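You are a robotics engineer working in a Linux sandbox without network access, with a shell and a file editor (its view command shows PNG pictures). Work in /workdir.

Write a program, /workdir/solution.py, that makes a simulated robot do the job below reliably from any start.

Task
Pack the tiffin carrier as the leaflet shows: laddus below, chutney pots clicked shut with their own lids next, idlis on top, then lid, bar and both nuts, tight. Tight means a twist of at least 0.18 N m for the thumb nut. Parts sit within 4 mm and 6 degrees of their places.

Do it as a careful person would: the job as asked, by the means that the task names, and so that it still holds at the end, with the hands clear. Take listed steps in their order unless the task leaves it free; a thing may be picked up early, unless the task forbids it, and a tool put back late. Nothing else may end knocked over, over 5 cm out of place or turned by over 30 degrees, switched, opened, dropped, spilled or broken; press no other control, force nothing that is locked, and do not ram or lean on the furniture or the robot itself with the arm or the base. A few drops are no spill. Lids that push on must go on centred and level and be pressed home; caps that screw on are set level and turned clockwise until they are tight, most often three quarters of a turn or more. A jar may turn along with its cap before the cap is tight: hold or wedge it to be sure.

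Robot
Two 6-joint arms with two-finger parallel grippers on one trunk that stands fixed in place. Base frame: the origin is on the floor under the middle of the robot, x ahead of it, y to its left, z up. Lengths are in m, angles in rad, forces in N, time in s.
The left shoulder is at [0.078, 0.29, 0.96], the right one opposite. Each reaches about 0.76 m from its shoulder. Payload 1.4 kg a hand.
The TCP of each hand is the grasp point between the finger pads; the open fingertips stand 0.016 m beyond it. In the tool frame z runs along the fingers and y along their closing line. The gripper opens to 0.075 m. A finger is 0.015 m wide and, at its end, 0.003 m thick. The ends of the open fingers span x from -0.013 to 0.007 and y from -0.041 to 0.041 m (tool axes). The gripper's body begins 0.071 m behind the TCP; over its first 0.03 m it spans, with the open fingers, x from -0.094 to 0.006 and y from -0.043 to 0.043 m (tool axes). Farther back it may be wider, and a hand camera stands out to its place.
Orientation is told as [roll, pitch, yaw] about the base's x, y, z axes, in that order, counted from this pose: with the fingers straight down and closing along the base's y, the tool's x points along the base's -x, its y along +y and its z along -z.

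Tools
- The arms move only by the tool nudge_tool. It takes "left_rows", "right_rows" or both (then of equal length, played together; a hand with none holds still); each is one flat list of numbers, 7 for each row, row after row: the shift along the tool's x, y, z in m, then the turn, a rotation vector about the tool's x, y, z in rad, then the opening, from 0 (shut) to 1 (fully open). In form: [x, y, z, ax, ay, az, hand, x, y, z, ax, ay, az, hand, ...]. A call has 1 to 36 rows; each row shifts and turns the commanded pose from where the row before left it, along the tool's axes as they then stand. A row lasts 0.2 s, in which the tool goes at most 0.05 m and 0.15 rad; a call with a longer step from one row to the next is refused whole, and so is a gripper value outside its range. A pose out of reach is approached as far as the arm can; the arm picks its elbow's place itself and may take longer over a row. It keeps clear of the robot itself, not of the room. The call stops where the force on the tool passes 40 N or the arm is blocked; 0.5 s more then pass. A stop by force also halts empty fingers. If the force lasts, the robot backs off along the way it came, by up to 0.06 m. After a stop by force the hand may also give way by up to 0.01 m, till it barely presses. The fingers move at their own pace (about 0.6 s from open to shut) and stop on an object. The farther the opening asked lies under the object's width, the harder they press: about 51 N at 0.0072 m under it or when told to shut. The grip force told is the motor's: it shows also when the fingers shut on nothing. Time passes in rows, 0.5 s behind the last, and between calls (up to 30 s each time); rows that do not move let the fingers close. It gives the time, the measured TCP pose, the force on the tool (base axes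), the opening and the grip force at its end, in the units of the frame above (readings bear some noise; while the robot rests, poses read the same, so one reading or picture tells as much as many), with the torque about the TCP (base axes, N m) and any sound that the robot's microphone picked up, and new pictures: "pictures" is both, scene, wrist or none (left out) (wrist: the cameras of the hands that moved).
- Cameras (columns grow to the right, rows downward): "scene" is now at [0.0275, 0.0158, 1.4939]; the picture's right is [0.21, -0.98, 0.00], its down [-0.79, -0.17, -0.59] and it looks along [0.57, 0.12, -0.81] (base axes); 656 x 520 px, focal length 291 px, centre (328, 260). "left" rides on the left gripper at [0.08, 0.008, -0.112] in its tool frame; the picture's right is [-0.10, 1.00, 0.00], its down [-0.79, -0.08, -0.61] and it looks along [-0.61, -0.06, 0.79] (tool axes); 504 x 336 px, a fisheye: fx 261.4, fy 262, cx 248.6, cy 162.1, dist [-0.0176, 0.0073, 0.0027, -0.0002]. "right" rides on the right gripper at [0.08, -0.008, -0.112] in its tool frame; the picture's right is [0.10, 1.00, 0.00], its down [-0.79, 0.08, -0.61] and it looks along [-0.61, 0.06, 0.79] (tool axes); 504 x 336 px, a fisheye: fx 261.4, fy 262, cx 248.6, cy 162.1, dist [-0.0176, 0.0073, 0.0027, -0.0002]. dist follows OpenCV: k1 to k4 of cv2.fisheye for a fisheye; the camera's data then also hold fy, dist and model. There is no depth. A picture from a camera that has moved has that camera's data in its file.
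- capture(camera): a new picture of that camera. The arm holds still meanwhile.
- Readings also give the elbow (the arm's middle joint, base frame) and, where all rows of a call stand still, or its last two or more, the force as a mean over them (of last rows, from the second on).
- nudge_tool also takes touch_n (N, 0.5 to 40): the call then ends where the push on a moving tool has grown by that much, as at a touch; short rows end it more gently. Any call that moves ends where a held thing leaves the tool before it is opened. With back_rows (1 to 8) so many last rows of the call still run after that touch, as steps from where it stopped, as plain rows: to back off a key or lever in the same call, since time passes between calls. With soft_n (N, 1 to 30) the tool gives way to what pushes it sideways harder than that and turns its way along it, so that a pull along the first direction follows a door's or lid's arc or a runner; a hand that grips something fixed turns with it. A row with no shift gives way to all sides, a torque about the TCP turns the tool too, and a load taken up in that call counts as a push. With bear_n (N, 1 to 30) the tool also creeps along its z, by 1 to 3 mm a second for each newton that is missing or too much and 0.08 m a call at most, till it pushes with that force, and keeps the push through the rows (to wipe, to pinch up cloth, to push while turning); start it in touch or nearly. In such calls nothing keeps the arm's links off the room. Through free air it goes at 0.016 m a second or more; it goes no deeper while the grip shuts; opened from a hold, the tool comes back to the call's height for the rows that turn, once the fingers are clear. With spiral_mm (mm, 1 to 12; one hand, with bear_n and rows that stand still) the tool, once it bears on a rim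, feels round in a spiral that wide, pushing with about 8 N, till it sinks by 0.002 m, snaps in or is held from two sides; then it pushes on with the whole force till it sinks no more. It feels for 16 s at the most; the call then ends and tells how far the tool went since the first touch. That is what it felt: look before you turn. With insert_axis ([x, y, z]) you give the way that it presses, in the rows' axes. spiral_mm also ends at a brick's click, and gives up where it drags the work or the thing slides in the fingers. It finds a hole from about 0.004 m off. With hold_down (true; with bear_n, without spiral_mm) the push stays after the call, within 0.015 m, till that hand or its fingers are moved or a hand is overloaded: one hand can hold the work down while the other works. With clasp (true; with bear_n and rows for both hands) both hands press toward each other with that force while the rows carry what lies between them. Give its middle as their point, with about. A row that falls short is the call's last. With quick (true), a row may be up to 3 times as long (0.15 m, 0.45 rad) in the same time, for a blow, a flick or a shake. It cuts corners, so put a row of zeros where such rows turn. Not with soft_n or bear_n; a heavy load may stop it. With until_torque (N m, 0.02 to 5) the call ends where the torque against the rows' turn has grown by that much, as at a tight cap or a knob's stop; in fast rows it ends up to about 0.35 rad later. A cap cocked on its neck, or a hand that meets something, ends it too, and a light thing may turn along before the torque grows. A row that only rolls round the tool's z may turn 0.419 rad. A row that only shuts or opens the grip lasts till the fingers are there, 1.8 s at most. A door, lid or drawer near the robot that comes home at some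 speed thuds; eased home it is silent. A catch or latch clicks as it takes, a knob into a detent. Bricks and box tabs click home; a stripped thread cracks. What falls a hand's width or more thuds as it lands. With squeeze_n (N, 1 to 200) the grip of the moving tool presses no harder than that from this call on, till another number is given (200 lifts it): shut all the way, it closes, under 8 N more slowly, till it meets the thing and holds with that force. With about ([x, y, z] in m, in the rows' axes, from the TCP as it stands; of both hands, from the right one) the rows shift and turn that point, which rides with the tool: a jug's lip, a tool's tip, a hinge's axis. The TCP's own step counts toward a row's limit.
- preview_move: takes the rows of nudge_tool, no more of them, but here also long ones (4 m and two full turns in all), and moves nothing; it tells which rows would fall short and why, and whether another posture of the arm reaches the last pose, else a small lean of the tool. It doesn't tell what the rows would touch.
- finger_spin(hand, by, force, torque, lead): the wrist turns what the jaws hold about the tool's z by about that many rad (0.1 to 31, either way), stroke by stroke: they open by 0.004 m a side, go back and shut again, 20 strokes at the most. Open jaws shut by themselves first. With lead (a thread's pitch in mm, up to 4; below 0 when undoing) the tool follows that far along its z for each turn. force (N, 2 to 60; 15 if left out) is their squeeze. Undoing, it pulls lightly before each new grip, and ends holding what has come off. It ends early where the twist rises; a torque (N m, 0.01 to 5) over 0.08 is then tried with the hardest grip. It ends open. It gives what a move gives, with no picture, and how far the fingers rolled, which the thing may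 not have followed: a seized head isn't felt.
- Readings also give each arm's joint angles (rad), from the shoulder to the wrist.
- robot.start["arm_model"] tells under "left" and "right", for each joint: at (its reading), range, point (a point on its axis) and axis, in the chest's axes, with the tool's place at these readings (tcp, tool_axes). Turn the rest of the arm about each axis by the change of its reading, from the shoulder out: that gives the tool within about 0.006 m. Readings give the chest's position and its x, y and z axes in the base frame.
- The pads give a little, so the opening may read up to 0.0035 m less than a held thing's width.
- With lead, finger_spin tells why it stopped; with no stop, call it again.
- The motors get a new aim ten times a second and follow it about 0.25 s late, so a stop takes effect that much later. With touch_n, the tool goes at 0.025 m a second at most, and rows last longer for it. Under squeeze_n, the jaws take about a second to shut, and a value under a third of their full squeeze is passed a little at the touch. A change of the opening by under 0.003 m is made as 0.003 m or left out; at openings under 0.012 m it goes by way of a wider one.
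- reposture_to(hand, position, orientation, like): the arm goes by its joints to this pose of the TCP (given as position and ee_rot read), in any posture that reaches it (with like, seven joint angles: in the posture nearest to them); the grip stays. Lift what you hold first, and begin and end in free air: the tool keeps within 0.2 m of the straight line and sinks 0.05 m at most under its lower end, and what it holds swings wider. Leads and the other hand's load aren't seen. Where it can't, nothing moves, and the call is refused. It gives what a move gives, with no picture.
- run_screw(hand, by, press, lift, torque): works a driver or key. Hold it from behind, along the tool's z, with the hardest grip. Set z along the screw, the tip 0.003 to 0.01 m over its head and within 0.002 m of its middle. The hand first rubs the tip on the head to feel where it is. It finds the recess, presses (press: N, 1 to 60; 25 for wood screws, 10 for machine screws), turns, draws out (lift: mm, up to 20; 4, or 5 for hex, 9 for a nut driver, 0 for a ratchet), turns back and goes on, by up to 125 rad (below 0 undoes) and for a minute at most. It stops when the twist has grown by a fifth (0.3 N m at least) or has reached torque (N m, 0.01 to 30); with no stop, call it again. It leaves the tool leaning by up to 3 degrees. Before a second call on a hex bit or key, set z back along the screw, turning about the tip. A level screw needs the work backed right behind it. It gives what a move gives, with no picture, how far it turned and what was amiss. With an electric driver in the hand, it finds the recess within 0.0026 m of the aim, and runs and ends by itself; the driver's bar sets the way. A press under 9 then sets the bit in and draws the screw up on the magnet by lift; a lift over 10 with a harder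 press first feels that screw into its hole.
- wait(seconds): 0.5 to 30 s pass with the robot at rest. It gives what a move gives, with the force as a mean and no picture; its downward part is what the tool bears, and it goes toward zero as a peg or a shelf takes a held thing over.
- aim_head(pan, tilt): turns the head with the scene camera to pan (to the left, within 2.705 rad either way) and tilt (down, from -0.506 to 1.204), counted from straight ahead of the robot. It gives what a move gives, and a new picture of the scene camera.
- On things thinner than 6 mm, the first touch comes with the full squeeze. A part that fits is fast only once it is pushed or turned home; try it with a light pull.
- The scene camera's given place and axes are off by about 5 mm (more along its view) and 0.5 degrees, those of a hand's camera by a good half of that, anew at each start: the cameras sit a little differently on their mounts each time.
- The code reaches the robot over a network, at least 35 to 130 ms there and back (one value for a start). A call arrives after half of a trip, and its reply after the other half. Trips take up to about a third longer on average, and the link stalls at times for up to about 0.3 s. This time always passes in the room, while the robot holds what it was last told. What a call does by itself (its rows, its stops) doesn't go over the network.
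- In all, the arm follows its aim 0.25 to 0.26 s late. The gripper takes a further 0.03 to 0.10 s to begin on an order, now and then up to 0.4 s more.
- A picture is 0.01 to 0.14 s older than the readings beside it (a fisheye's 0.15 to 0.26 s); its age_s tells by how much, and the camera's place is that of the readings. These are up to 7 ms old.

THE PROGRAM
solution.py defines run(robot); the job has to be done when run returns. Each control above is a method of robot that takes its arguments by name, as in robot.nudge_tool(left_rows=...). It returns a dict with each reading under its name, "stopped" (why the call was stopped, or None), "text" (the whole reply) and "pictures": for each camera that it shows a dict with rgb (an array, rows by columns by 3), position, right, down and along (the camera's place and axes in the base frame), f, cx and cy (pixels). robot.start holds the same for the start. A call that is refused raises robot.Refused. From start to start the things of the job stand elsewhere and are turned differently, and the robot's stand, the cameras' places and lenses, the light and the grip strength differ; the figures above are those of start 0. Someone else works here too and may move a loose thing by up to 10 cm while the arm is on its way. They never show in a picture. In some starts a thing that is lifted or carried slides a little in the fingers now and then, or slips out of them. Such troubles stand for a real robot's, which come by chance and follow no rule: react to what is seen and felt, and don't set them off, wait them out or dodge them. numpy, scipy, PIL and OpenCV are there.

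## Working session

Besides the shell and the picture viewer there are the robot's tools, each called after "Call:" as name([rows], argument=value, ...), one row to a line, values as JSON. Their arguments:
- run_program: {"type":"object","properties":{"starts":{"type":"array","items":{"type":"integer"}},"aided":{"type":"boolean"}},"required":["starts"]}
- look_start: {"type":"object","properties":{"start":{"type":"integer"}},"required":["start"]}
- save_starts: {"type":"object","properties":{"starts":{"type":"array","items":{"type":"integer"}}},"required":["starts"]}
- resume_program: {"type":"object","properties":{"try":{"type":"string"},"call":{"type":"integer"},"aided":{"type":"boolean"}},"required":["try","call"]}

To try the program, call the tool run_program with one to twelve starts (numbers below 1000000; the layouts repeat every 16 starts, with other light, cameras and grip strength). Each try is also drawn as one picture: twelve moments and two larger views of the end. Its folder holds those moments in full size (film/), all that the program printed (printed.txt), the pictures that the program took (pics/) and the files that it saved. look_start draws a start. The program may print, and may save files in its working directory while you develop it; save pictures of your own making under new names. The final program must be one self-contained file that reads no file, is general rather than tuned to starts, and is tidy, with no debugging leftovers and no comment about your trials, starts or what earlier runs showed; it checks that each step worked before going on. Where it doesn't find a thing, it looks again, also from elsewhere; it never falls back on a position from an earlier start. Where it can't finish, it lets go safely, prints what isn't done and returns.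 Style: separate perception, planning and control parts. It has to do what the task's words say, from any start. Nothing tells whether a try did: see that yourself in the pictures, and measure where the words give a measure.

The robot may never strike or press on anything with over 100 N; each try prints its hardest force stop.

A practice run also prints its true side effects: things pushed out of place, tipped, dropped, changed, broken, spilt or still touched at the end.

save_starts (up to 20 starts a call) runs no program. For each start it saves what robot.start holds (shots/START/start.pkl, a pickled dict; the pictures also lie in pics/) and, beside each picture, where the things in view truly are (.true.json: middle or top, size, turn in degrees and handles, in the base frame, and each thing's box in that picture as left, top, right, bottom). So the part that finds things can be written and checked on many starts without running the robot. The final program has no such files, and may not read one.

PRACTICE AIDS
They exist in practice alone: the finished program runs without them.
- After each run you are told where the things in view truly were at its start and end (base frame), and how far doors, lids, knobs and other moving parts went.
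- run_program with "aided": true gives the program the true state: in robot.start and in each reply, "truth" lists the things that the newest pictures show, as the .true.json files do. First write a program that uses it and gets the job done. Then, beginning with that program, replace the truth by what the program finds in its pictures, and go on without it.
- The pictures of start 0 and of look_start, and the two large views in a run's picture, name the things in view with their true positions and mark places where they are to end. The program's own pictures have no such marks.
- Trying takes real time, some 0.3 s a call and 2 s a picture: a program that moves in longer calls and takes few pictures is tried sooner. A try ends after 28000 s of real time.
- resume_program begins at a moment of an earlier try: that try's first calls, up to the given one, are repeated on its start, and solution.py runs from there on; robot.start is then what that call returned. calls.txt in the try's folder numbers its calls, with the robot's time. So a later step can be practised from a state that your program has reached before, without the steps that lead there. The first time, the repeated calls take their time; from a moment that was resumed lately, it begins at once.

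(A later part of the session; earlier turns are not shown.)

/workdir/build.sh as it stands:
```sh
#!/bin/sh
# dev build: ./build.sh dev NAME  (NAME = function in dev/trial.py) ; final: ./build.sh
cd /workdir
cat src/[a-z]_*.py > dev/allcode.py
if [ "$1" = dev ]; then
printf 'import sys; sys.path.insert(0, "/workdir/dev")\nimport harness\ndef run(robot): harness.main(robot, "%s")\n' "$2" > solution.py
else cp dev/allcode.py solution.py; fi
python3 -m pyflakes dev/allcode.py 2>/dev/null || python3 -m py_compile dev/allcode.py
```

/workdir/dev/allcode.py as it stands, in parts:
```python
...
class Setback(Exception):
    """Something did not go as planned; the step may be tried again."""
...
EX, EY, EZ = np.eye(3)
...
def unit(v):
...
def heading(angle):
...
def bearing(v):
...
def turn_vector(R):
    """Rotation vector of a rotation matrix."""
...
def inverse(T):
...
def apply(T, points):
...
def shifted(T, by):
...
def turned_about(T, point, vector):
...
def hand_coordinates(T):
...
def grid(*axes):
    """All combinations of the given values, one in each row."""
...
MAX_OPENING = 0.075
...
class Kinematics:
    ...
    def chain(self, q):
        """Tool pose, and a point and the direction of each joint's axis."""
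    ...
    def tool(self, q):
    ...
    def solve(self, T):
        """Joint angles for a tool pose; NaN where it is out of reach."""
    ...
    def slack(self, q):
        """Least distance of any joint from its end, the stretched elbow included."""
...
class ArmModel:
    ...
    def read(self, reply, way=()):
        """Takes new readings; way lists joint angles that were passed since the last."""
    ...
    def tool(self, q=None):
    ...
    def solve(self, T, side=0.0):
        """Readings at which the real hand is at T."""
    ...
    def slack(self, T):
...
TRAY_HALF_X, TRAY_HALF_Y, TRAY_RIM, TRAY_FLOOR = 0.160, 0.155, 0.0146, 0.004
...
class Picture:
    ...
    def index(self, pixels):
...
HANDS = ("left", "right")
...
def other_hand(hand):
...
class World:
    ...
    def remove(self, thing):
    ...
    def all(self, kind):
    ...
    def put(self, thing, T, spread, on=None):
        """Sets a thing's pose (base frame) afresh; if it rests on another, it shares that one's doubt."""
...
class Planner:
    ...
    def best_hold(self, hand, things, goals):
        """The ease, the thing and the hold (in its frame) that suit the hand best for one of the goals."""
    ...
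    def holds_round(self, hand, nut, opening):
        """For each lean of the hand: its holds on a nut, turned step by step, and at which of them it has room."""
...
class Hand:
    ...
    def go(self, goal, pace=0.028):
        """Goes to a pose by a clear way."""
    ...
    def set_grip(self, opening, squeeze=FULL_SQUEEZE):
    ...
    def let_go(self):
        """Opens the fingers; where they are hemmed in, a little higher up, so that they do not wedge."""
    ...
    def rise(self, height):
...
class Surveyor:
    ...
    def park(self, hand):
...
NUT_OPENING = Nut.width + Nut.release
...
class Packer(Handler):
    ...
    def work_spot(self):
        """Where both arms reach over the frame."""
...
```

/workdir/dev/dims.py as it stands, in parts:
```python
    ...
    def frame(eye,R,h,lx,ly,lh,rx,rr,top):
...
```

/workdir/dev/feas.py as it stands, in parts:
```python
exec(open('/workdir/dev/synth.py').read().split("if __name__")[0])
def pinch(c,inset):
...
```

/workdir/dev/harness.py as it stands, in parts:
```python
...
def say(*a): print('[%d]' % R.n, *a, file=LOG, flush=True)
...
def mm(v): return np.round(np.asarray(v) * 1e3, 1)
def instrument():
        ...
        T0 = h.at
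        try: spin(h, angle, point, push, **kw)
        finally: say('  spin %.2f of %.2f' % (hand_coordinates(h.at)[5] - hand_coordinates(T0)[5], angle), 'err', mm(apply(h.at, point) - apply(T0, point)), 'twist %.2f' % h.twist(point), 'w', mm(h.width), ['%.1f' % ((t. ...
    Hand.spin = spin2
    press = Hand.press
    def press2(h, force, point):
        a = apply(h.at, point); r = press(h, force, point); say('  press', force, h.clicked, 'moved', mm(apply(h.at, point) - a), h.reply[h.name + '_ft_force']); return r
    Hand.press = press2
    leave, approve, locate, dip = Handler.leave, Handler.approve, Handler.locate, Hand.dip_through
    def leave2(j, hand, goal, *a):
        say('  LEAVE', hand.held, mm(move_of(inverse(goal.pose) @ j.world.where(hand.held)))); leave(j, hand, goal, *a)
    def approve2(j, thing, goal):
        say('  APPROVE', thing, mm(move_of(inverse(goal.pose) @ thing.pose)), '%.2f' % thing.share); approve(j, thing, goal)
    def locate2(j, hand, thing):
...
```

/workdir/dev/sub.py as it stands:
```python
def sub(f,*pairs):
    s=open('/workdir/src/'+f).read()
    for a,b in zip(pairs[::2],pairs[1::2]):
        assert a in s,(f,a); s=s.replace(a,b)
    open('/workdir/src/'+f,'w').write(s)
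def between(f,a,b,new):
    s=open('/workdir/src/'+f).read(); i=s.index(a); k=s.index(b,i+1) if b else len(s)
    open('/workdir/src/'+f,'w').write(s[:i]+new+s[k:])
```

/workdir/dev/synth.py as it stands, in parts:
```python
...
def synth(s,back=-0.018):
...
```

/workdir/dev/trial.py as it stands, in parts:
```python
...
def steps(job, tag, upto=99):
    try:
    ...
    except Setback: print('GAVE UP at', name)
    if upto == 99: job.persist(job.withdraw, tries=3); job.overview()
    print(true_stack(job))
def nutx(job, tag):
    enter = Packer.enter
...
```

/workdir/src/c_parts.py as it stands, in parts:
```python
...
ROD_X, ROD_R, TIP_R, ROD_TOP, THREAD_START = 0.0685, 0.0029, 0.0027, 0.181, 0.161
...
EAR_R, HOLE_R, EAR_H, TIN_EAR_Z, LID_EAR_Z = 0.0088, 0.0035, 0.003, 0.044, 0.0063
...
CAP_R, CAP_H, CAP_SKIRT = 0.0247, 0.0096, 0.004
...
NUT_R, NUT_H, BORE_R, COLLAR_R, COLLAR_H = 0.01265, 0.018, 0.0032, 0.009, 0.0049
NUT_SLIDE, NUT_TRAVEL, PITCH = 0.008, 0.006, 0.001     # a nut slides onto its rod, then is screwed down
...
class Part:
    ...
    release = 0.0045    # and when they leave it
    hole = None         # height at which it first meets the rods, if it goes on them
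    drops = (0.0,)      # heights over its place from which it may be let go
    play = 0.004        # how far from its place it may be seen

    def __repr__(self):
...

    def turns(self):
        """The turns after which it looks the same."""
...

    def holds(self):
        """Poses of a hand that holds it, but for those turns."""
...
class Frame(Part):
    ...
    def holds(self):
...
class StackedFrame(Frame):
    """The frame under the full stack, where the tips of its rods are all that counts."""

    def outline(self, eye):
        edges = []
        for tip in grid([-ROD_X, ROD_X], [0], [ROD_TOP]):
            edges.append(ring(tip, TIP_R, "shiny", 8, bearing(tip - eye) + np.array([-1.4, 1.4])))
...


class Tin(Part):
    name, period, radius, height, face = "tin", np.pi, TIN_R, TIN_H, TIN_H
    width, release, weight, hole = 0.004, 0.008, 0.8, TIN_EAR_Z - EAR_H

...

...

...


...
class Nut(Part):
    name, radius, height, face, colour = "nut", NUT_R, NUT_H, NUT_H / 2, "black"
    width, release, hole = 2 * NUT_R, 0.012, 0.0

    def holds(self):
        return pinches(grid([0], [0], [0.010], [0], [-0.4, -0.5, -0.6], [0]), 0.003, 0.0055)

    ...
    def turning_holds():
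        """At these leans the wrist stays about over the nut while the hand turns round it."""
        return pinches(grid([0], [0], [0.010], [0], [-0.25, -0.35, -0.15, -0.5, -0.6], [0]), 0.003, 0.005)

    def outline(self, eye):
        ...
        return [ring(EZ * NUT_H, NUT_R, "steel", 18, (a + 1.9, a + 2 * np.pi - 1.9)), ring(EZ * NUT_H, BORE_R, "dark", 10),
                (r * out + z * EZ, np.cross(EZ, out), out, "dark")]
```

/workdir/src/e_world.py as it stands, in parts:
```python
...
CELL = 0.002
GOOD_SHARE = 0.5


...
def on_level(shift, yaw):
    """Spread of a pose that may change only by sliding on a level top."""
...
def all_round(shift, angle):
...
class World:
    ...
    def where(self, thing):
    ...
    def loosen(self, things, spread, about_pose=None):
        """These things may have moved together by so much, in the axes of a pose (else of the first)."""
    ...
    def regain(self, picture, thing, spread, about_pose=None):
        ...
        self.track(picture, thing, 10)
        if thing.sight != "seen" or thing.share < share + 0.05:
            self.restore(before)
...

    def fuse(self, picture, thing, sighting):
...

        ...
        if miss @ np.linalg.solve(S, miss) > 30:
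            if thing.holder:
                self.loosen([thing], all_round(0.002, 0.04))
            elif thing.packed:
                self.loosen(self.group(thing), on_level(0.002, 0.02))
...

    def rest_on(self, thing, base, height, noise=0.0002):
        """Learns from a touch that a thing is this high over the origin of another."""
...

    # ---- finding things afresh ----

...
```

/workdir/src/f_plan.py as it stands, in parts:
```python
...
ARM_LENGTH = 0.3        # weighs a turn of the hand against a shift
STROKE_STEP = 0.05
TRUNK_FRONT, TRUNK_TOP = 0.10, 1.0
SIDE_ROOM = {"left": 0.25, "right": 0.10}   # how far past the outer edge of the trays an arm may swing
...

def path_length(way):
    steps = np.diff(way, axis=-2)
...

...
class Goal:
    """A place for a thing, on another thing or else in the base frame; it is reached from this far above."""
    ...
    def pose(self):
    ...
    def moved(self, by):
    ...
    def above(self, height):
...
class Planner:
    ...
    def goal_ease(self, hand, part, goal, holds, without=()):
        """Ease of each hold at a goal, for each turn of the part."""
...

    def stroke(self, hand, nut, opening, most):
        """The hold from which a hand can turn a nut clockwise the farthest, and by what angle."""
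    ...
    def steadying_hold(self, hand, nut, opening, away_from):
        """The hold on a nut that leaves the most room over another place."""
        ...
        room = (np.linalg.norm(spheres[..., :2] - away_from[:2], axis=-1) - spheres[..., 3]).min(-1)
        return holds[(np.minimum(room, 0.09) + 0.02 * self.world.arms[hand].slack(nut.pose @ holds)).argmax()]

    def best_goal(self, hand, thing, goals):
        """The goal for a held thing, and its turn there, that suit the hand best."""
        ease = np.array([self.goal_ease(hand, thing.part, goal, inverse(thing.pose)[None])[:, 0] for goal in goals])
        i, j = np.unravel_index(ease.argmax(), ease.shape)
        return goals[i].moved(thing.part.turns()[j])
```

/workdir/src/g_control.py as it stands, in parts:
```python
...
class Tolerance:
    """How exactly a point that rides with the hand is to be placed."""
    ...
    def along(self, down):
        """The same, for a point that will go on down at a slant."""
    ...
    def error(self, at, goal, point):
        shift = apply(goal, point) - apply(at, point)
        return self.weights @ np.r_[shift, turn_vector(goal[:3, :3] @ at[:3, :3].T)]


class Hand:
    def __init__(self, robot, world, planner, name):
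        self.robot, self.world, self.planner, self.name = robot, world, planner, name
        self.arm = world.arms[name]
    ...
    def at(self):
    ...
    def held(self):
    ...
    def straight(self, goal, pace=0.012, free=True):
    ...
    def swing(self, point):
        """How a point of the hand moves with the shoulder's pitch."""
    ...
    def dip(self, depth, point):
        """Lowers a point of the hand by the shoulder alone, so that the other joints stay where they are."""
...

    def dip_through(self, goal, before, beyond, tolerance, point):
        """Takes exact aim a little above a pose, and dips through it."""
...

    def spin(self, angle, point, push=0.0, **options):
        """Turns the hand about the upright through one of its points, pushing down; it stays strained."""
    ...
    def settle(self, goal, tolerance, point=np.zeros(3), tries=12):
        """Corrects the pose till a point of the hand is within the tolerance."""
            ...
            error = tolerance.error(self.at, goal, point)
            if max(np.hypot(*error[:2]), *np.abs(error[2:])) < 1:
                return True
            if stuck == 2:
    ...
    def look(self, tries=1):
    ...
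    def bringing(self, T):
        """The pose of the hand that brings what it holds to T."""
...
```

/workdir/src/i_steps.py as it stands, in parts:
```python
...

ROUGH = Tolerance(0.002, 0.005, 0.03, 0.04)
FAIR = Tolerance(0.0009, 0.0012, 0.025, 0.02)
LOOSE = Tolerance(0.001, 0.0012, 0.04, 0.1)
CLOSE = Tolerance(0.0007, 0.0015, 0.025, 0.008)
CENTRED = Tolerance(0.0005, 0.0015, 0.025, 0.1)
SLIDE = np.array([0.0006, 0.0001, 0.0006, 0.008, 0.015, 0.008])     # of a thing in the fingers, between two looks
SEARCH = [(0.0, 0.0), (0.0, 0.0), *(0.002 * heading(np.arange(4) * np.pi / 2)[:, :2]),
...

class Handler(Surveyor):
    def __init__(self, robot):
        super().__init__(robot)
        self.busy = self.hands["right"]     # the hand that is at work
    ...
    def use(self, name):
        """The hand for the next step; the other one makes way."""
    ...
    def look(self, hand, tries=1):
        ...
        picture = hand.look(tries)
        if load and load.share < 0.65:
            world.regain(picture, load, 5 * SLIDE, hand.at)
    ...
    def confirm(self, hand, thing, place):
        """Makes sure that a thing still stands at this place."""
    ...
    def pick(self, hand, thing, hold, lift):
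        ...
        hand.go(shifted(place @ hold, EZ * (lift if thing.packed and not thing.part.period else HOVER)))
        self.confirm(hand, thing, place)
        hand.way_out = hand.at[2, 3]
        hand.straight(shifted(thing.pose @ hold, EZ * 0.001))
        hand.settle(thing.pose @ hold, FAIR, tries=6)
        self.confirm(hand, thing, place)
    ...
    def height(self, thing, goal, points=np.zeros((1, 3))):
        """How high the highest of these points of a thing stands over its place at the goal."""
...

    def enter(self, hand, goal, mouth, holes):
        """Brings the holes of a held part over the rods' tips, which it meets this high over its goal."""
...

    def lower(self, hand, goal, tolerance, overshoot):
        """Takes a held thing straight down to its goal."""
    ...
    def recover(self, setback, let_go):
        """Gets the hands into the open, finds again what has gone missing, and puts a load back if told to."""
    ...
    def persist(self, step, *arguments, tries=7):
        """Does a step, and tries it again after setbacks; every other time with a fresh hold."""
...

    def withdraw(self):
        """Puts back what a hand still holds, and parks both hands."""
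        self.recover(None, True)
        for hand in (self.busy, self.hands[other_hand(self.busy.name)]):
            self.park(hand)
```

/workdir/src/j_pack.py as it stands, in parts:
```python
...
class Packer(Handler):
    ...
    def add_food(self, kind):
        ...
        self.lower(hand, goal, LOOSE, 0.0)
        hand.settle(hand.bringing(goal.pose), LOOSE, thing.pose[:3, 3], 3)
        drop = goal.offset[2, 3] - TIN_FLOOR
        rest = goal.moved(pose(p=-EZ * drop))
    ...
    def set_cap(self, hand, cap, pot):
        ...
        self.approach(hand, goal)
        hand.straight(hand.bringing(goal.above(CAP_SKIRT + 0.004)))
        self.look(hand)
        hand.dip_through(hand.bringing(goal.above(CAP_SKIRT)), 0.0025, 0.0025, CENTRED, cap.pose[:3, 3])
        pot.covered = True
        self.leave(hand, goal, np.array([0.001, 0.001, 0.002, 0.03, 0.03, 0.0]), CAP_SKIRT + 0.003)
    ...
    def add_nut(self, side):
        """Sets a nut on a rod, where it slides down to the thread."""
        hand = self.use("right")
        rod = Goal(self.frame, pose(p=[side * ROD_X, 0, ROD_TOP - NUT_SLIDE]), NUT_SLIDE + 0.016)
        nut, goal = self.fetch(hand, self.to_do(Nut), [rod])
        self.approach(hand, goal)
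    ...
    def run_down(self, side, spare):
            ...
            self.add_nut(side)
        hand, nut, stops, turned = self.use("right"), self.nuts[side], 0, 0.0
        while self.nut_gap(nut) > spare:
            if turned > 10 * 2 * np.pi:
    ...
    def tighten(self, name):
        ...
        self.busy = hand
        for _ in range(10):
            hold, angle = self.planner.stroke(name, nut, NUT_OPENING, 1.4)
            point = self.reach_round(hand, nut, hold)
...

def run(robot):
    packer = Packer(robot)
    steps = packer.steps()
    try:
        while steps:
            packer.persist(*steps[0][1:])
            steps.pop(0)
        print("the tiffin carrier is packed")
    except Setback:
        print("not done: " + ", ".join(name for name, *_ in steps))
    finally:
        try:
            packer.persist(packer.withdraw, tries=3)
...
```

View /workdir/dev/v.png

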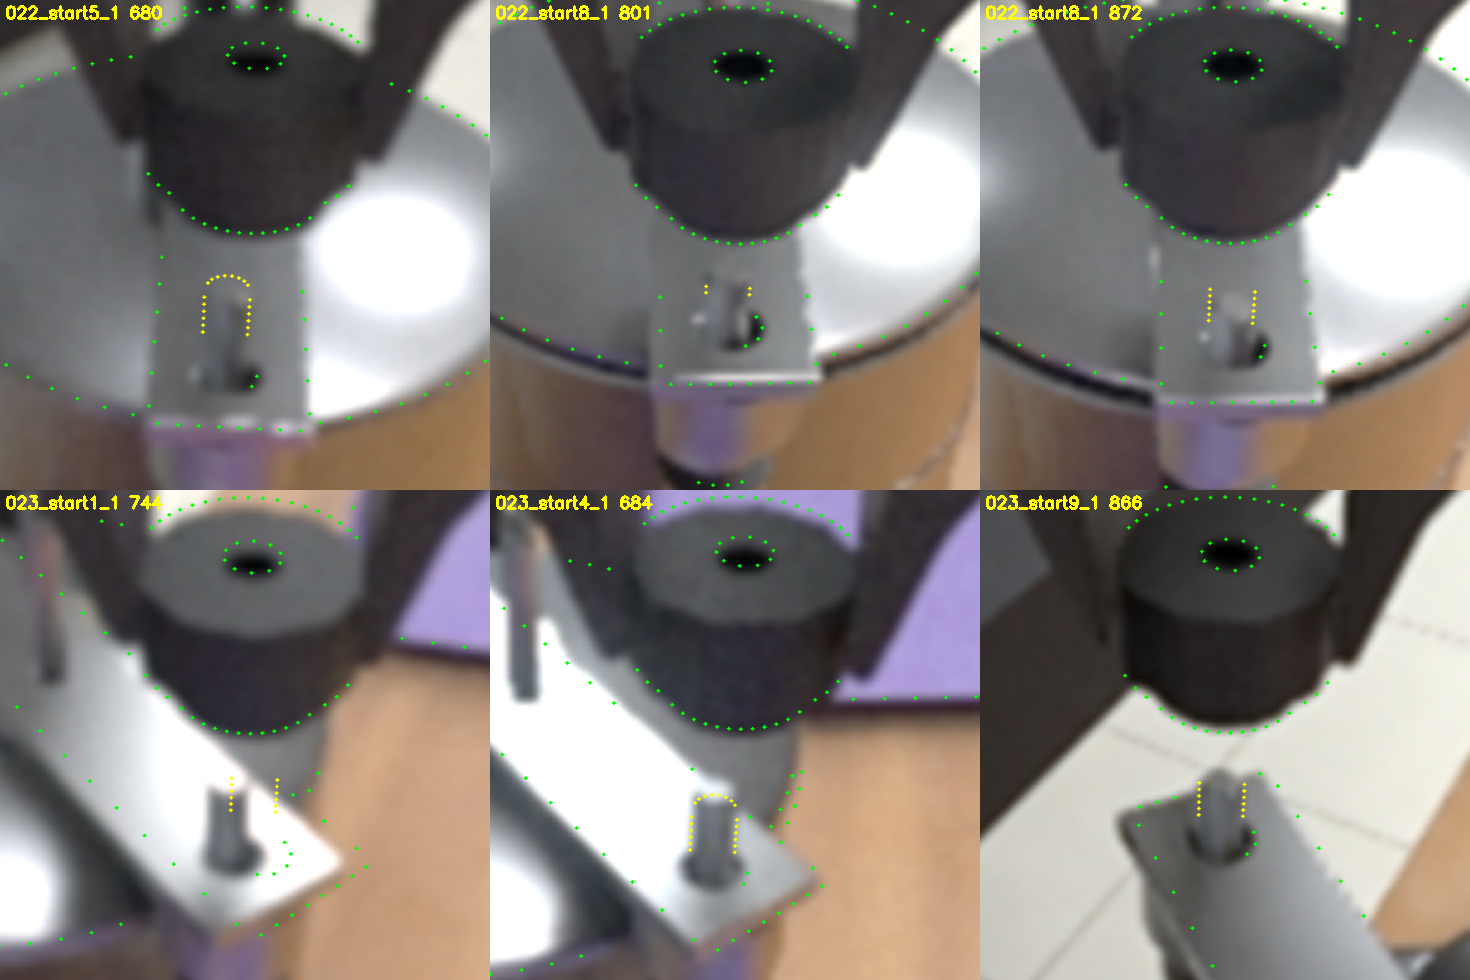

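```bash
cd /workdir
python3 - <<'EOF'
import sys; sys.path.insert(0,'/workdir/dev')
from sub import *
between('e_world.py', '    def rest_on(', '    # ---- finding things afresh', '')
sub('e_world.py', 'GOOD_SHARE = 0.5\n', '''GOOD_SHARE, CLEAR_SHARE = 0.5, 0.7      # of a part's edges that lie where they should
SLIDE = np.array([0.0006, 0.0001, 0.0006, 0.008, 0.015, 0.008])     # of a thing in the fingers, between two looks
''',
'''thing.share < share + 0.05:''', '''thing.share < 0.55 + 0.45 * share:''',
'''            if thing.holder:
                self.loosen([thing], all_round(0.002, 0.04))
''', '''            if thing.holder and sighting.share < CLEAR_SHARE:
                return
            if thing.holder:
                self.loosen([thing], 4 * SLIDE, self.arms[thing.holder].tool())
''')
sub('c_parts.py', '''where the tips of its rods are all that counts."""

''', '''where the tips of its rods are all that counts."""

    radius = ROD_R

''',
'''    width, release, weight, hole = 0.004, 0.008, 0.8, TIN_EAR_Z - EAR_H''', '''    width, spare, release, weight, hole = 0.004, 0.022, 0.008, 0.8, TIN_EAR_Z - EAR_H''',
'''    hole = None         # height at which it first meets the rods, if it goes on them
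''', '''    hole = None         # height at which it first meets the rods, if it goes on them
    catch = 0.002       # how far off a rod may be and still slip in
    sight = 0.004       # from how far above the rods' tips it is aimed
''',
'''    width, release, hole = 2 * NUT_R, 0.012, 0.0
''', '''    width, release, hole, catch, sight = 2 * NUT_R, 0.012, 0.0, 0.001, 0.015
''',
'''                (r * out + z * EZ, np.cross(EZ, out), out, "dark")]
''', '''                (r * out + z * EZ, np.cross(EZ, out), out, "dark")]

    def cans(self):
        return [(0, 0, 0, COLLAR_R, 0, COLLAR_H), (0, 0, 0, NUT_R, COLLAR_H, NUT_H)]
''',
'grid([0], [0], [0.010], [0], [-0.4, -0.5, -0.6], [0]), 0.003, 0.0055)', 'grid([0], [0], [0.011], [0], [-0.4, -0.5, -0.6], [0]), 0.003, 0.006)',
'grid([0], [0], [0.010], [0], [-0.25, -0.35, -0.15, -0.5, -0.6], [0]), 0.003, 0.005)', 'grid([0], [0], [0.011], [0], [-0.25, -0.35, -0.15, -0.5, -0.6], [0]), 0.003, 0.006)')
sub('f_plan.py', '''    def best_goal(self, hand, thing, goals):
        """The goal for a held thing, and its turn there, that suit the hand best."""
        ease = np.array([self.goal_ease(hand, thing.part, goal, inverse(thing.pose)[None])[:, 0] for goal in goals])
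''', '''    def best_goal(self, hand, thing, goals):
        """The goal for a held thing, and its turn there, that suit the hand best. With a nut, the camera
        is to look away from the carrier, so that the rod's tip stands out against the table."""
        hold = inverse(thing.pose)
        ease = np.array([self.goal_ease(hand, thing.part, goal, hold[None])[:, 0] for goal in goals])
        if isinstance(thing.part, Nut) and goals[0].base:
            outward = unit(goals[0].offset[:2, 3]) @ -(thing.part.turns() @ hold)[:, :2, 0].T
            ease += 0.008 * np.minimum(outward, 0.5)
''', '''def path_length(way):''', '''def next_try(misses, catch, view):
    """Where a rod most likely is, given where it was missed; pictures leave most doubt along the view."""
    places = grid(*[np.arange(-16, 17) * catch / 4] * 2, [0.0])
    chance = (1 + ((places @ view / 2) ** 2 + (places @ np.cross(EZ, view)) ** 2) / catch ** 2) ** -2.0
    for miss in misses:
        chance *= 1 - 0.9 * np.exp(-(np.linalg.norm((places - miss)[:, :2], axis=1) / catch) ** 4)
    return places[chance.argmax()]


def path_length(way):''')
sub('g_control.py', '''        return self.weights @ np.r_[shift, turn_vector(goal[:3, :3] @ at[:3, :3].T)]
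''', '''        return self.weights @ np.r_[shift, turn_vector(goal[:3, :3] @ at[:3, :3].T)]

    def allows(self, at, goal, point):
        error = self.error(at, goal, point)
        return max(np.hypot(*error[:2]), *np.abs(error[2:])) < 1
''', '''            if max(np.hypot(*error[:2]), *np.abs(error[2:])) < 1:
                return True''', '''            if tolerance.allows(self.at, goal, point):
                return True''')
between('g_control.py', '    def dip_through(', '    def spin(', '''    def before_dip(self, goal, depth, point):
        """The pose from which a dip of this depth leads to a goal."""
        _, P, A = self.arm.kin.chain(self.arm.q)
        return turned_about(goal, P[1], A[1] * depth / self.swing(point)[2])

''')
between('i_steps.py', 'SLIDE = np.array', '\n\nclass Handler', '')
sub('i_steps.py', 'load.share < 0.65', 'load.share < CLEAR_SHARE',
'''        self.confirm(hand, thing, place)
        hand.way_out = hand.at[2, 3]
''', '''        self.confirm(hand, thing, place)
        hand.way_out = hand.at[2, 3]
        hand.settle(shifted(thing.pose @ hold, EZ * (hand.at - thing.pose @ hold)[2, 3]), COARSE, tries=2)
''', 'ROUGH = Tolerance(', 'COARSE = Tolerance(0.003, 0.01, 0.05, 0.06)\nROUGH = Tolerance(')
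between('i_steps.py', '    def enter(', '    def lower(', '''    def dip_through(self, hand, goal, height, before, beyond, tolerance, point):
        """Takes exact aim with a held thing from a little farther up, and dips it through a height over its goal."""
        def start():
            return hand.before_dip(hand.bringing(goal.above(height)), before, point)

        tolerance = tolerance.along(-hand.swing(point) / hand.swing(point)[2])
        hand.straight(start())
        for _ in range(3):
            self.look(hand, 3)
            if tolerance.allows(hand.at, start(), point):
                break
            hand.settle(start(), tolerance, point)
        if hand.held.sight == "missed":
            raise Setback(f"the {hand.held} has shifted in the fingers")
        hand.dip((apply(hand.at, point) - apply(hand.bringing(goal.above(height)), point))[2] + beyond, point)

    def enter(self, hand, goal, mouth, holes):
        """Brings the holes of a held part over the rods' tips, which it meets this high over its goal."""
        thing, part, misses = hand.held, hand.held.part, []
        point, tolerance = apply(thing.pose, holes.mean(0)), CLOSE if part.period else CENTRED
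        view = unit((inverse(goal.pose) @ hand.at)[:3, 0] * [1, 1, 0])
        for _ in range(8):
            aim = goal.moved(pose(p=next_try(misses, part.catch, view)))
            self.world.loosen([self.frame], on_level(0.0004, 0.004) * isinstance(part, Nut))
            self.dip_through(hand, aim, mouth, part.sight, 0.0085, tolerance, point)
            self.look(hand)
            if 0.0025 < mouth - self.height(thing, goal, holes) < 0.006:
                hand.dip(0.004, point)
                self.look(hand)
            if mouth - self.height(thing, goal, holes) > 0.0055:
                return
            misses.append(apply(inverse(goal.pose) @ hand.at, point))
            hand.dip(-0.008 - part.sight, point)
        raise Setback(f"the {thing} does not go onto the rods")

''')
sub('j_pack.py', '''        hand.straight(hand.bringing(goal.above(CAP_SKIRT + 0.004)))
        self.look(hand)
        hand.dip_through(hand.bringing(goal.above(CAP_SKIRT)), 0.0025, 0.0025, CENTRED, cap.pose[:3, 3])
''', '''        self.dip_through(hand, goal, CAP_SKIRT, 0.003, 0.0025, CENTRED, cap.pose[:3, 3])
''', '''        hand.settle(hand.bringing(goal.pose), LOOSE, thing.pose[:3, 3], 3)
''', '''        hand.settle(hand.bringing(goal.pose), LOOSE, thing.pose[:3, 3], 8)
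        if np.hypot(*(self.world.where(thing) - goal.pose)[:2, 3]) > 0.0025:
            raise Setback(f"the {thing} does not get to its place")
''', '''        hand = self.use("right")
        rod = Goal(self.frame, pose(p=[side * ROD_X, 0, ROD_TOP - NUT_SLIDE]), NUT_SLIDE + 0.016)
''', '''        hand, self.frame.part = self.use("right"), StackedFrame()
        rod = Goal(self.frame, pose(p=[side * ROD_X, 0, ROD_TOP - NUT_SLIDE]), NUT_SLIDE + 0.017)
''')
s=open('/workdir/dev/harness.py').read()
s=s.replace("    leave, approve, locate, dip = Handler.leave, Handler.approve, Handler.locate, Hand.dip_through\n", """    leave, approve, locate, dip = Handler.leave, Handler.approve, Handler.locate, Handler.dip_through
    def dip2(j, hand, goal, height, *a):
        dip(j, hand, goal, height, *a); d = (j.world.where(hand.held) - j.goal.above(height))[:3, 3]; y = hand_coordinates(hand.at)[5]
        say('  DIP', hand.held, mm([d @ heading(y), d @ heading(y + np.pi / 2), d[2]]), 'frame', j.frame.sight, '%.2f' % j.frame.share)
    Handler.dip_through = dip2
""")
open('/workdir/dev/harness.py','w').write(s)
EOF
./build.sh dev steps; cat dev/synth.py
```

```text
exec(open('/workdir/dev/lib.py').read())
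import json
from fake import Fake
def synth(s,back=-0.018):
    f=Fake(s); j=Job(f); w=j.world; T={}
    for a in w.arms.values(): a.errors[6]=back; a.errors[10]=-.02; a.errors[3]=-.02; a.errors[1]=.01
    for fn in glob.glob(f'/workdir/shots/{s}/pics/*.true.json'):
        for t in json.load(open(fn))['things']: T[(t['name'],tuple(t['centre']))]=t
    o=lambda n:sorted([(*t['centre'][:2],np.radians(t['yaw'])) for t in T.values() if t['name']==n])
    z=TABLE_Z+TRAY_FLOOR; sp=np.zeros(6)
    four=o('divided tin')+o('pot tin')+o('tiffin lid'); c=np.mean(four,0); d=np.array(four[1])-four[0]
    j.trays={'left':w.add(Tray(),flat_pose(c[0],c[1],TABLE_Z,np.arctan2(d[1],d[0])),sp)}
    pots=np.array(o('chutney pot')); yaw=pots[0,2]+np.pi/2; c=pots.mean(0)[:2]-.036*heading(yaw)[:2]; R=flat_pose(*c,TABLE_Z,yaw); j.trays['right']=w.add(Tray(),R,sp)
    j.frame=w.add(Frame(),flat_pose(*o('tiffin frame')[0][:2],TABLE_Z,o('tiffin frame')[0][2]),sp); j.frame.packed=True
    for k,(x,y,a) in enumerate(four): w.add(Tin() if k<3 else Lid(),flat_pose(x,y,z,a),sp)
    at=lambda x,y,dz=0,a=0:R@flat_pose(x,y,TRAY_FLOOR+dz,a)
    for y in (.108,.036,-.036,-.108): w.add(Laddu(),at(-.108,y,.002),sp); w.add(Idli(),at(-.036,y),sp)
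    for p,y in ((Pot('green'),.108),(Cap('red'),.036),(Cap('green'),-.036),(Pot('red'),-.108)): w.add(p,at(.036,y),sp)
    w.add(Bar(),at(.108,.048,0,np.pi/2),sp); w.add(Nut(),at(.122,-.063),sp); w.add(Nut(),at(.104,-.119),sp)
    j.planner.unknown_top=TABLE_Z
    for h in HANDS: w.arms[h].q=w.arms[h].solve(hand_pose(PARKED[h]))
    return j
if __name__=='__main__':
    ims=[]
    for s in range(16):
        j=synth(s); w=j.world; st=j.robot.start; p=w.develop('scene',st['pictures']['scene']); p.free[:]=1
        x=np.arange(.75,.1,-.002); y=np.arange(.7,-.6,-.002)[::1]; P=grid(x,y,[TABLE_Z]).reshape(len(x),len(y),3)
        px=np.float32(p.pixel(apply(inverse(p.stated),P))); im=cv2.remap(np.ascontiguousarray(st['pictures']['scene']['rgb'][...,::-1]),px[...,0],px[...,1],cv2.INTER_LINEAR)
        uv=lambda q:(int((.7-q[1])/.002),int((.75-q[0])/.002))
        for t in j.trays.values(): cv2.polylines(im,[np.array([uv(apply(t.pose,[a*.16,b*.155,0])) for a,b in ((1,1),(1,-1),(-1,-1),(-1,1))])],True,(0,255,0))
        for sy in (.3,-.3): cv2.circle(im,uv((.06,sy)),int(.42/.002),(0,255,255))
        cv2.putText(im,str(s),(5,30),0,1,(0,0,255),2); ims.append(cv2.resize(im,None,fx=.58,fy=.58,interpolation=cv2.INTER_AREA))
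    tile(ims,4)
```

```bash
cd /workdir && sed -i 's/j=Job(f)/j=Packer(f)/' dev/synth.py && python3 - <<'EOF'
import sys; sys.path.insert(0,'/workdir/dev')
from sub import *
sub('i_steps.py','misses.append(apply(inverse(goal.pose) @ hand.at, point))','misses.append(apply(inverse(goal.pose) @ self.world.where(thing), holes.mean(0)))')
EOF
./build.sh dev steps; grep -h "TRUE frame" runs/02[23]_start*/log.txt -m1 -H | cut -c1-60 | head -0; for r in runs/02[23]_start* runs/021*; do echo $r $(grep -A1 "CHECKPOINT 5$" $r/log.txt | tail -1 | cut -c1-50); done
cat > dev/strokes.py <<'EOF'
exec(open('/workdir/dev/synth.py').read().split("if __name__")[0])
def stacked(s, dx=0, back=-0.018):
    j=synth(s, back); w=j.world
    first=min(t.pose[0,3] for t in j.trays.values())-TRAY_HALF_X
    j.table_edge=lambda y: first-.035+dx
    F=j.work_spot(); j.frame.pose=F; sp=np.zeros(6)
    for t,z in zip(w.all(Tin)+w.all(Lid)+w.all(Bar),(9,54,99,144,150.5)): w.put(t,F@pose(p=EZ*z/1e3),sp,j.frame)
    for t in w.all((Laddu,Idli,Pot,Cap)): w.remove(t)
    return j
def one(s):
    j=stacked(s); w,P=j.world,j.planner; F=j.frame.pose; out='%2d %s r %.3f '%(s,(F[:2,3]*1e3).round(),np.linalg.norm(F[:2,3]-w.arms['right'].kin.shoulder[:2]))
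    for side in (1,-1):
        rod=Goal(j.frame,pose(p=[side*ROD_X,0,ROD_TOP-NUT_SLIDE]),NUT_SLIDE+.017); things=[n for n in w.all(Nut) if not n.packed]
        e,nut,hold=P.best_hold('right',things,[rod]); nut.holder='right'; nut.pose=inverse(hold); g=P.best_goal('right',nut,[rod]); T=g.pose@hold
        o=unit(rod.pose[:3,3]*[1,1,0]-F[:3,3]*[1,1,0])@-unit(T[:3,0]*[1,1,0])
        out+='| e %.1f tilt %.1f out %.2f sl %.2f %.2f '%(e*1e3,hand_coordinates(T)[4],o,w.arms['right'].slack(T),w.arms['right'].slack(g.above(g.lift)@hold))
        w.put(nut,rod.pose,np.zeros(6),j.frame)
        for h in HANDS: out+=h[0]+str([int(f.sum()*.5) for _,f in P.holds_round(h,nut,NUT_OPENING)]).replace(' ','')
    return out
if __name__=='__main__':
    import multiprocessing
    for l in multiprocessing.Pool(2).imap(one,range(16)): print(l)
EOF
export OMP_NUM_THREADS=1 OPENBLAS_NUM_THREADS=1; python3 dev/strokes.py
```

```text
runs/022_start2 [111] TRUE frame [370. -20.] -48.0| tin(-1,-0,z9,y
runs/022_start3 [107] TRUE frame [372. -52.] 132.0| tin(0,0,z9,y0)
runs/022_start4 [122] TRUE frame [374. -42.] -48.0| tin(0,0,z9,y0)
runs/022_start5 [125] TRUE frame [366. -59.] 127.0| tin(0,0,z9,y-1
runs/022_start7 [108] TRUE frame [363. 30.] -44.0| tin(1,1,z9,y-1
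runs/022_start8 [124] TRUE frame [369. -21.] -47.0| tin(0,0,z9,y-1
runs/023_start0 [105] TRUE frame [414. 103.] -42.0| tin(-1,0,z9,y1
runs/023_start1 [114] TRUE frame [277. 71.] -29.0| tin(-1,-0,z9,y
runs/023_start4 [107] TRUE frame [374. -44.] -48.0| tin(0,0,z9,y-1
runs/023_start6 [137] TRUE frame [413. -65.] 123.0| tin(-1,-0,z9,y
runs/023_start7 [107] TRUE frame [364. 30.] -44.0| tin(0,1,z9,y-1
runs/023_start9 [101] TRUE frame [322. 67.] -35.0| tin(-1,0,z9,y-
runs/021_start2
 0 [412. 100.] r 0.533 | e 3.1 tilt -0.6 out 0.50 sl 0.16 0.12 l[0,16,0,23,25]r[0,0,0,0,12]| e 1.6 tilt -0.6 out 0.50 sl 0.17 0.13 l[34,34,34,34,33]r[0,0,0,0,13]
 1 [270.  64.] r 0.420 | e 4.6 tilt -0.4 out 0.50 sl 0.31 0.28 l[34,34,34,33,31]r[31,30,32,30,29]| e 3.8 tilt -0.4 out 0.87 sl 0.27 0.24 l[34,18,34,17,15]r[32,19,34,17,17]
 2 [375. -20.] r 0.422 | e 3.9 tilt -0.6 out 0.50 sl 0.40 0.37 l[0,0,0,11,17]r[30,30,30,30,29]| e 1.7 tilt -0.5 out 0.87 sl 0.29 0.26 l[34,34,34,33,31]r[31,30,32,30,29]
 3 [356. -60.] r 0.381 | e 4.4 tilt -0.5 out 0.50 sl 0.42 0.39 l[0,0,0,0,13]r[34,34,34,32,31]| e 2.1 tilt -0.5 out 0.87 sl 0.37 0.34 l[34,34,34,32,31]r[34,34,34,32,31]
 4 [369. -35.] r 0.407 | e 4.3 tilt -0.5 out 0.50 sl 0.37 0.35 l[0,0,0,9,16]r[33,32,34,31,30]| e 2.0 tilt -0.5 out 0.87 sl 0.32 0.29 l[34,34,34,32,31]r[34,32,34,31,30]
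 5 [370. -60.] r 0.392 | e 4.0 tilt -0.6 out 0.50 sl 0.44 0.41 l[0,0,0,0,11]r[34,33,34,32,31]| e 1.9 tilt -0.5 out 0.87 sl 0.35 0.32 l[34,33,34,31,30]r[34,34,34,32,31]
 6 [419. -60.] r 0.431 | e 0.4 tilt -0.6 out 0.50 sl 0.38 0.35 l[0,0,0,0,0]r[28,28,1,29,28]| e 0.1 tilt -0.6 out 0.97 sl 0.24 0.21 l[27,28,0,28,28]r[28,29,25,29,29]
 7 [370.  28.] r 0.451 | e 4.3 tilt -0.5 out 0.50 sl 0.30 0.27 l[0,12,0,21,24]r[15,24,0,27,27]| e 2.8 tilt -0.5 out 0.87 sl 0.23 0.20 l[34,34,34,34,33]r[19,25,0,27,27]
 8 [385. -21.] r 0.429 | e 4.2 tilt -0.5 out 0.50 sl 0.34 0.31 l[0,0,0,8,15]r[29,29,26,29,29]| e 2.0 tilt -0.5 out 0.87 sl 0.28 0.25 l[34,34,34,32,31]r[29,29,28,29,29]
 9 [311.  69.] r 0.446 | e 4.6 tilt -0.4 out 0.50 sl 0.26 0.22 l[34,32,34,31,30]r[22,27,0,28,28]| e 3.7 tilt -0.4 out 0.87 sl 0.21 0.17 l[34,34,34,26,23]r[26,27,0,21,20]
10 [327.  25.] r 0.421 | e 4.7 tilt -0.4 out 0.50 sl 0.31 0.27 l[22,27,0,28,28]r[31,30,31,30,29]| e 3.4 tilt -0.4 out 0.87 sl 0.27 0.23 l[34,34,34,34,33]r[31,31,33,30,29]
11 [323.  69.] r 0.453 | e 4.6 tilt -0.4 out 0.50 sl 0.24 0.21 l[32,31,34,30,30]r[15,24,0,27,27]| e 2.9 tilt -0.4 out 0.87 sl 0.19 0.15 l[34,34,34,34,28]r[20,26,0,27,22]
12 [366.  52.] r 0.466 | e 4.3 tilt -0.5 out 0.50 sl 0.27 0.23 l[3,22,0,26,27]r[0,18,0,24,25]| e 2.4 tilt -0.6 out 0.97 sl 0.16 0.11 l[34,34,34,34,33]r[0,19,0,24,26]
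13 [318. 118.] r 0.491 | e 4.3 tilt -0.4 out 0.50 sl 0.14 0.09 l[34,34,34,32,31]r[0,0,0,18,21]| e 3.0 tilt -0.4 out 0.50 sl 0.15 0.10 l[34,34,34,28,24]r[0,1,0,18,18]
14 [307.  -7.] r 0.383 | e 4.7 tilt -0.4 out 0.50 sl 0.37 0.34 l[10,23,0,26,27]r[34,34,34,32,31]| e 3.0 tilt -0.4 out 0.87 sl 0.34 0.31 l[34,34,34,26,23]r[34,34,34,25,22]
15 [299.  98.] r 0.464 | e 4.5 tilt -0.4 out 0.50 sl 0.21 0.18 l[34,34,34,33,31]r[0,19,0,25,26]| e 2.9 tilt -0.4 out 0.87 sl 0.16 0.12 l[34,26,34,22,19]r[0,17,0,18,18]
```

```bash
cd /workdir && python3 - <<'EOF'
import sys; sys.path.insert(0,'/workdir/dev')
from sub import *
sub('c_parts.py','[-0.25, -0.35, -0.15, -0.5, -0.6]','[-0.25, -0.35, -0.15, -0.5, -0.6, -0.7, -0.8]','[-0.4, -0.5, -0.6], [0]), 0.003, 0.006)','[-0.4, -0.5, -0.6, -0.7], [0]), 0.003, 0.006)')
sub('f_plan.py','''    def stroke(self, hand, nut, opening, most):''','''    def turning_hand(self, nut):
        """The right hand runs a nut down, unless it has to stretch for it more than the left."""
        stretch = {hand: np.hypot(*(nut.pose[:3, 3] - arm.kin.shoulder)[:2]) for hand, arm in self.world.arms.items()}
        return "left" if stretch["right"] > max(stretch["left"], EASY_REACH) else "right"

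    def stroke(self, hand, nut, opening, most):''','STROKE_STEP = 0.05\n','EASY_REACH, STROKE_STEP = 0.48, 0.05\n')
sub('j_pack.py','''        hand, nut, stops, turned = self.use("right"), self.nuts[side], 0, 0.0
''','''        nut, stops, turned = self.nuts[side], 0, 0.0
        hand = self.use(self.planner.turning_hand(nut))
''')
EOF
./build.sh dev steps; export OMP_NUM_THREADS=1 OPENBLAS_NUM_THREADS=1; python3 - <<'EOF'
exec(open('/workdir/dev/strokes.py').read().split("if __name__=='__main__':\n    import mul")[0])
for s in (0,6,13): print(one(s))
for s in (0,6,13,3,15):
    j=stacked(s); w,P=j.world,j.planner
    for side,nut in zip((1,-1),w.all(Nut)): w.put(nut,j.frame.pose@pose(p=[side*ROD_X,0,.167]),np.zeros(6),j.frame)
    nuts=dict(zip(HANDS,sorted(w.all(Nut),key=lambda n:-n.pose[1,3])))
    for name in ('right','left'):
        o=other_hand(name); out=lambda hand,T: hand_coordinates(T)[5]-bearing(T[:3,3]-w.arms[hand].kin.shoulder)
        h=P.steadying_hold(o,nuts[o],NUT_OPENING,nuts[name].pose[:3,3]); T=nuts[o].pose@h; w.arms[o].q=w.arms[o].solve(T); w.arms[o].opening=.025
        print(s,'hold',o,'tilt %.2f yaw %.2f slack %.2f'%(hand_coordinates(T)[4],out(o,T),w.arms[o].slack(T)),end=' ')
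        try:
            h,a=P.stroke(name,nuts[name],NUT_OPENING,1.4); T=nuts[name].pose@h
            print('  turn',name,'tilt %.2f yaw %.2f angle %.2f slack %.2f'%(hand_coordinates(T)[4],out(name,T),a,w.arms[name].slack(T)))
            w.arms[name].q=w.arms[name].solve(turned_about(T,nuts[name].pose[:3,3],-EZ*a/2))
        except Setback as e: print(e)
print([next_try(m,.001,EX)[:2]*1e3 for m in [[]]])
m=[]
for i in range(12): m.append(next_try(m,.001,EX))
print(np.array(m)[:,:2].T*1e3)
EOF
```

```text
 0 [412. 100.] r 0.533 | e 3.1 tilt -0.6 out 0.50 sl 0.16 0.12 l[0,16,0,23,25,26,26]r[0,0,0,0,12,16,19]| e 1.6 tilt -0.6 out 0.50 sl 0.17 0.13 l[34,34,34,34,33,32,31]r[0,0,0,0,13,17,19]
 6 [419. -60.] r 0.431 | e 2.9 tilt -0.7 out 0.50 sl 0.42 0.40 l[0,0,0,0,0,8,14]r[28,28,1,29,28,28,28]| e 0.8 tilt -0.7 out 0.97 sl 0.26 0.23 l[27,28,0,28,28,28,28]r[28,29,25,29,29,28,28]
13 [318. 118.] r 0.491 | e 4.3 tilt -0.4 out 0.50 sl 0.14 0.09 l[34,34,34,32,31,31,30]r[0,0,0,18,21,23,24]| e 3.0 tilt -0.4 out 0.50 sl 0.15 0.10 l[34,34,34,28,24,21,18]r[0,1,0,18,18,18,18]
0 hold left tilt -0.80 yaw 0.00 slack 0.61   turn right tilt -0.70 yaw 0.71 angle 1.40 slack 0.17
0 hold right tilt -0.80 yaw 0.05 slack 0.32   turn left tilt -0.25 yaw 0.71 angle 1.40 slack 0.39
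6 hold left tilt -0.80 yaw 0.00 slack 0.49   turn right tilt -0.25 yaw 1.01 angle 1.40 slack 0.17
6 hold right tilt -0.80 yaw 0.05 slack 0.49   turn left tilt -0.25 yaw 0.76 angle 1.40 slack 0.18
13 hold left tilt -0.60 yaw -0.15 slack 0.63   turn right tilt -0.50 yaw 0.71 angle 1.40 slack 0.17
13 hold right tilt -0.80 yaw 0.05 slack 0.40   turn left tilt -0.25 yaw 0.71 angle 1.40 slack 0.52
3 hold left tilt -0.80 yaw 0.05 slack 0.55   turn right tilt -0.25 yaw 1.11 angle 1.40 slack 0.29
3 hold right tilt -0.80 yaw 0.10 slack 0.55   turn left tilt -0.25 yaw 0.71 angle 1.40 slack 0.29
15 hold left tilt -0.60 yaw -0.21 slack 0.63   turn right tilt -0.35 yaw 0.81 angle 1.40 slack 0.15
15 hold right tilt -0.80 yaw 0.05 slack 0.45   turn left tilt -0.25 yaw 0.71 angle 1.40 slack 0.52
[array([0., 0.])]
[[ 0.   -1.25  1.25 -0.5   0.5  -0.75  0.75 -2.5   2.5  -1.75  1.75 -2.  ]
 [ 0.    0.    0.   -1.    1.    1.   -1.    0.    0.   -1.    1.    1.  ]]
```

```bash
cd /workdir && python3 - <<'EOF'
import sys; sys.path.insert(0,'/workdir/dev')
from sub import *
sub('f_plan.py','''        return holds[(np.minimum(room, 0.09) + 0.02 * self.world.arms[hand].slack(nut.pose @ holds)).argmax()]
''','''        slack = self.world.arms[hand].slack(nut.pose @ holds)
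        return holds[(np.minimum(room, 0.09) + 0.02 * np.minimum(slack, 0.35) - 0.01 * holds[:, 2, 2]).argmax()]
''','''(places @ view / 2) ** 2 + (places @ np.cross(EZ, view)) ** 2) / catch ** 2) ** -2.0''','''(places @ view / 2.5) ** 2 + (places @ np.cross(EZ, view)) ** 2) / catch ** 2) ** -2.0''',
'''chance *= 1 - 0.9 * np.exp(-(np.linalg.norm((places - miss)[:, :2], axis=1) / catch) ** 4)''','''chance *= 1 - 0.9 * np.exp(-(np.linalg.norm((places - miss)[:, :2], axis=1) / (1.15 * catch)) ** 4)''')
sub('c_parts.py','catch = 0.002 ','catch = 0.0015')
sub('i_steps.py','for _ in range(8):\n            aim','for _ in range(10):\n            aim')
between('j_pack.py','def run(robot):',None,'''def run(robot):
    packer = Packer(robot)
    steps = packer.steps()
    try:
        while steps:
            packer.persist(*steps[0][1:])
            steps.pop(0)
        print("the tiffin carrier is packed")
    except Exception as trouble:
        print(f"{trouble}; not done: " + ", ".join(name for name, *_ in steps))
    packer.withdraw()
''')
between('i_steps.py','    def withdraw(self):',None,'''    def withdraw(self):
        """Puts back what a hand still holds, or else opens it low over where that came from, and parks both hands."""
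        def clear():
            self.recover(None, True)
            for hand in (self.busy, self.hands[other_hand(self.busy.name)]):
                self.park(hand)

        def give_up():
            hand = self.busy
            if hand.held:
                hand.go(hand.bringing(shifted(hand.held.home, 0.003 * EZ)), 0.012)
                hand.let_go()
            for hand in self.hands.values():
                hand.set_grip(MAX_OPENING if hand.way_out is None else hand.width + 0.012)
                hand.rise(0.05)

        for attempt in (clear, clear, clear, give_up):
            try:
                return attempt()
            except Exception as trouble:
                print(f"the hands are not clear: {trouble}")
''')
s=open('/workdir/dev/trial.py').read()
s=s.replace("job.persist(job.withdraw, tries=3)","job.withdraw()"); s=s[:s.index("def nutx")]
open('/workdir/dev/trial.py','w').write(s)
EOF
./build.sh dev steps; export OMP_NUM_THREADS=1 OPENBLAS_NUM_THREADS=1; python3 - <<'EOF'
exec(open('/workdir/dev/lib.py').read())
m=[]
for i in range(12): m.append(next_try(m,.001,EX))
print(np.array(m)[:,:2].T*1e3)
EOF
```

```text
[[ 0.   -1.5   1.5  -3.    3.   -0.75  0.75 -0.75  0.75 -2.25  2.25 -2.25]
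 [ 0.    0.    0.    0.    0.   -1.    1.    1.   -1.   -1.25 -1.25  1.25]]
```

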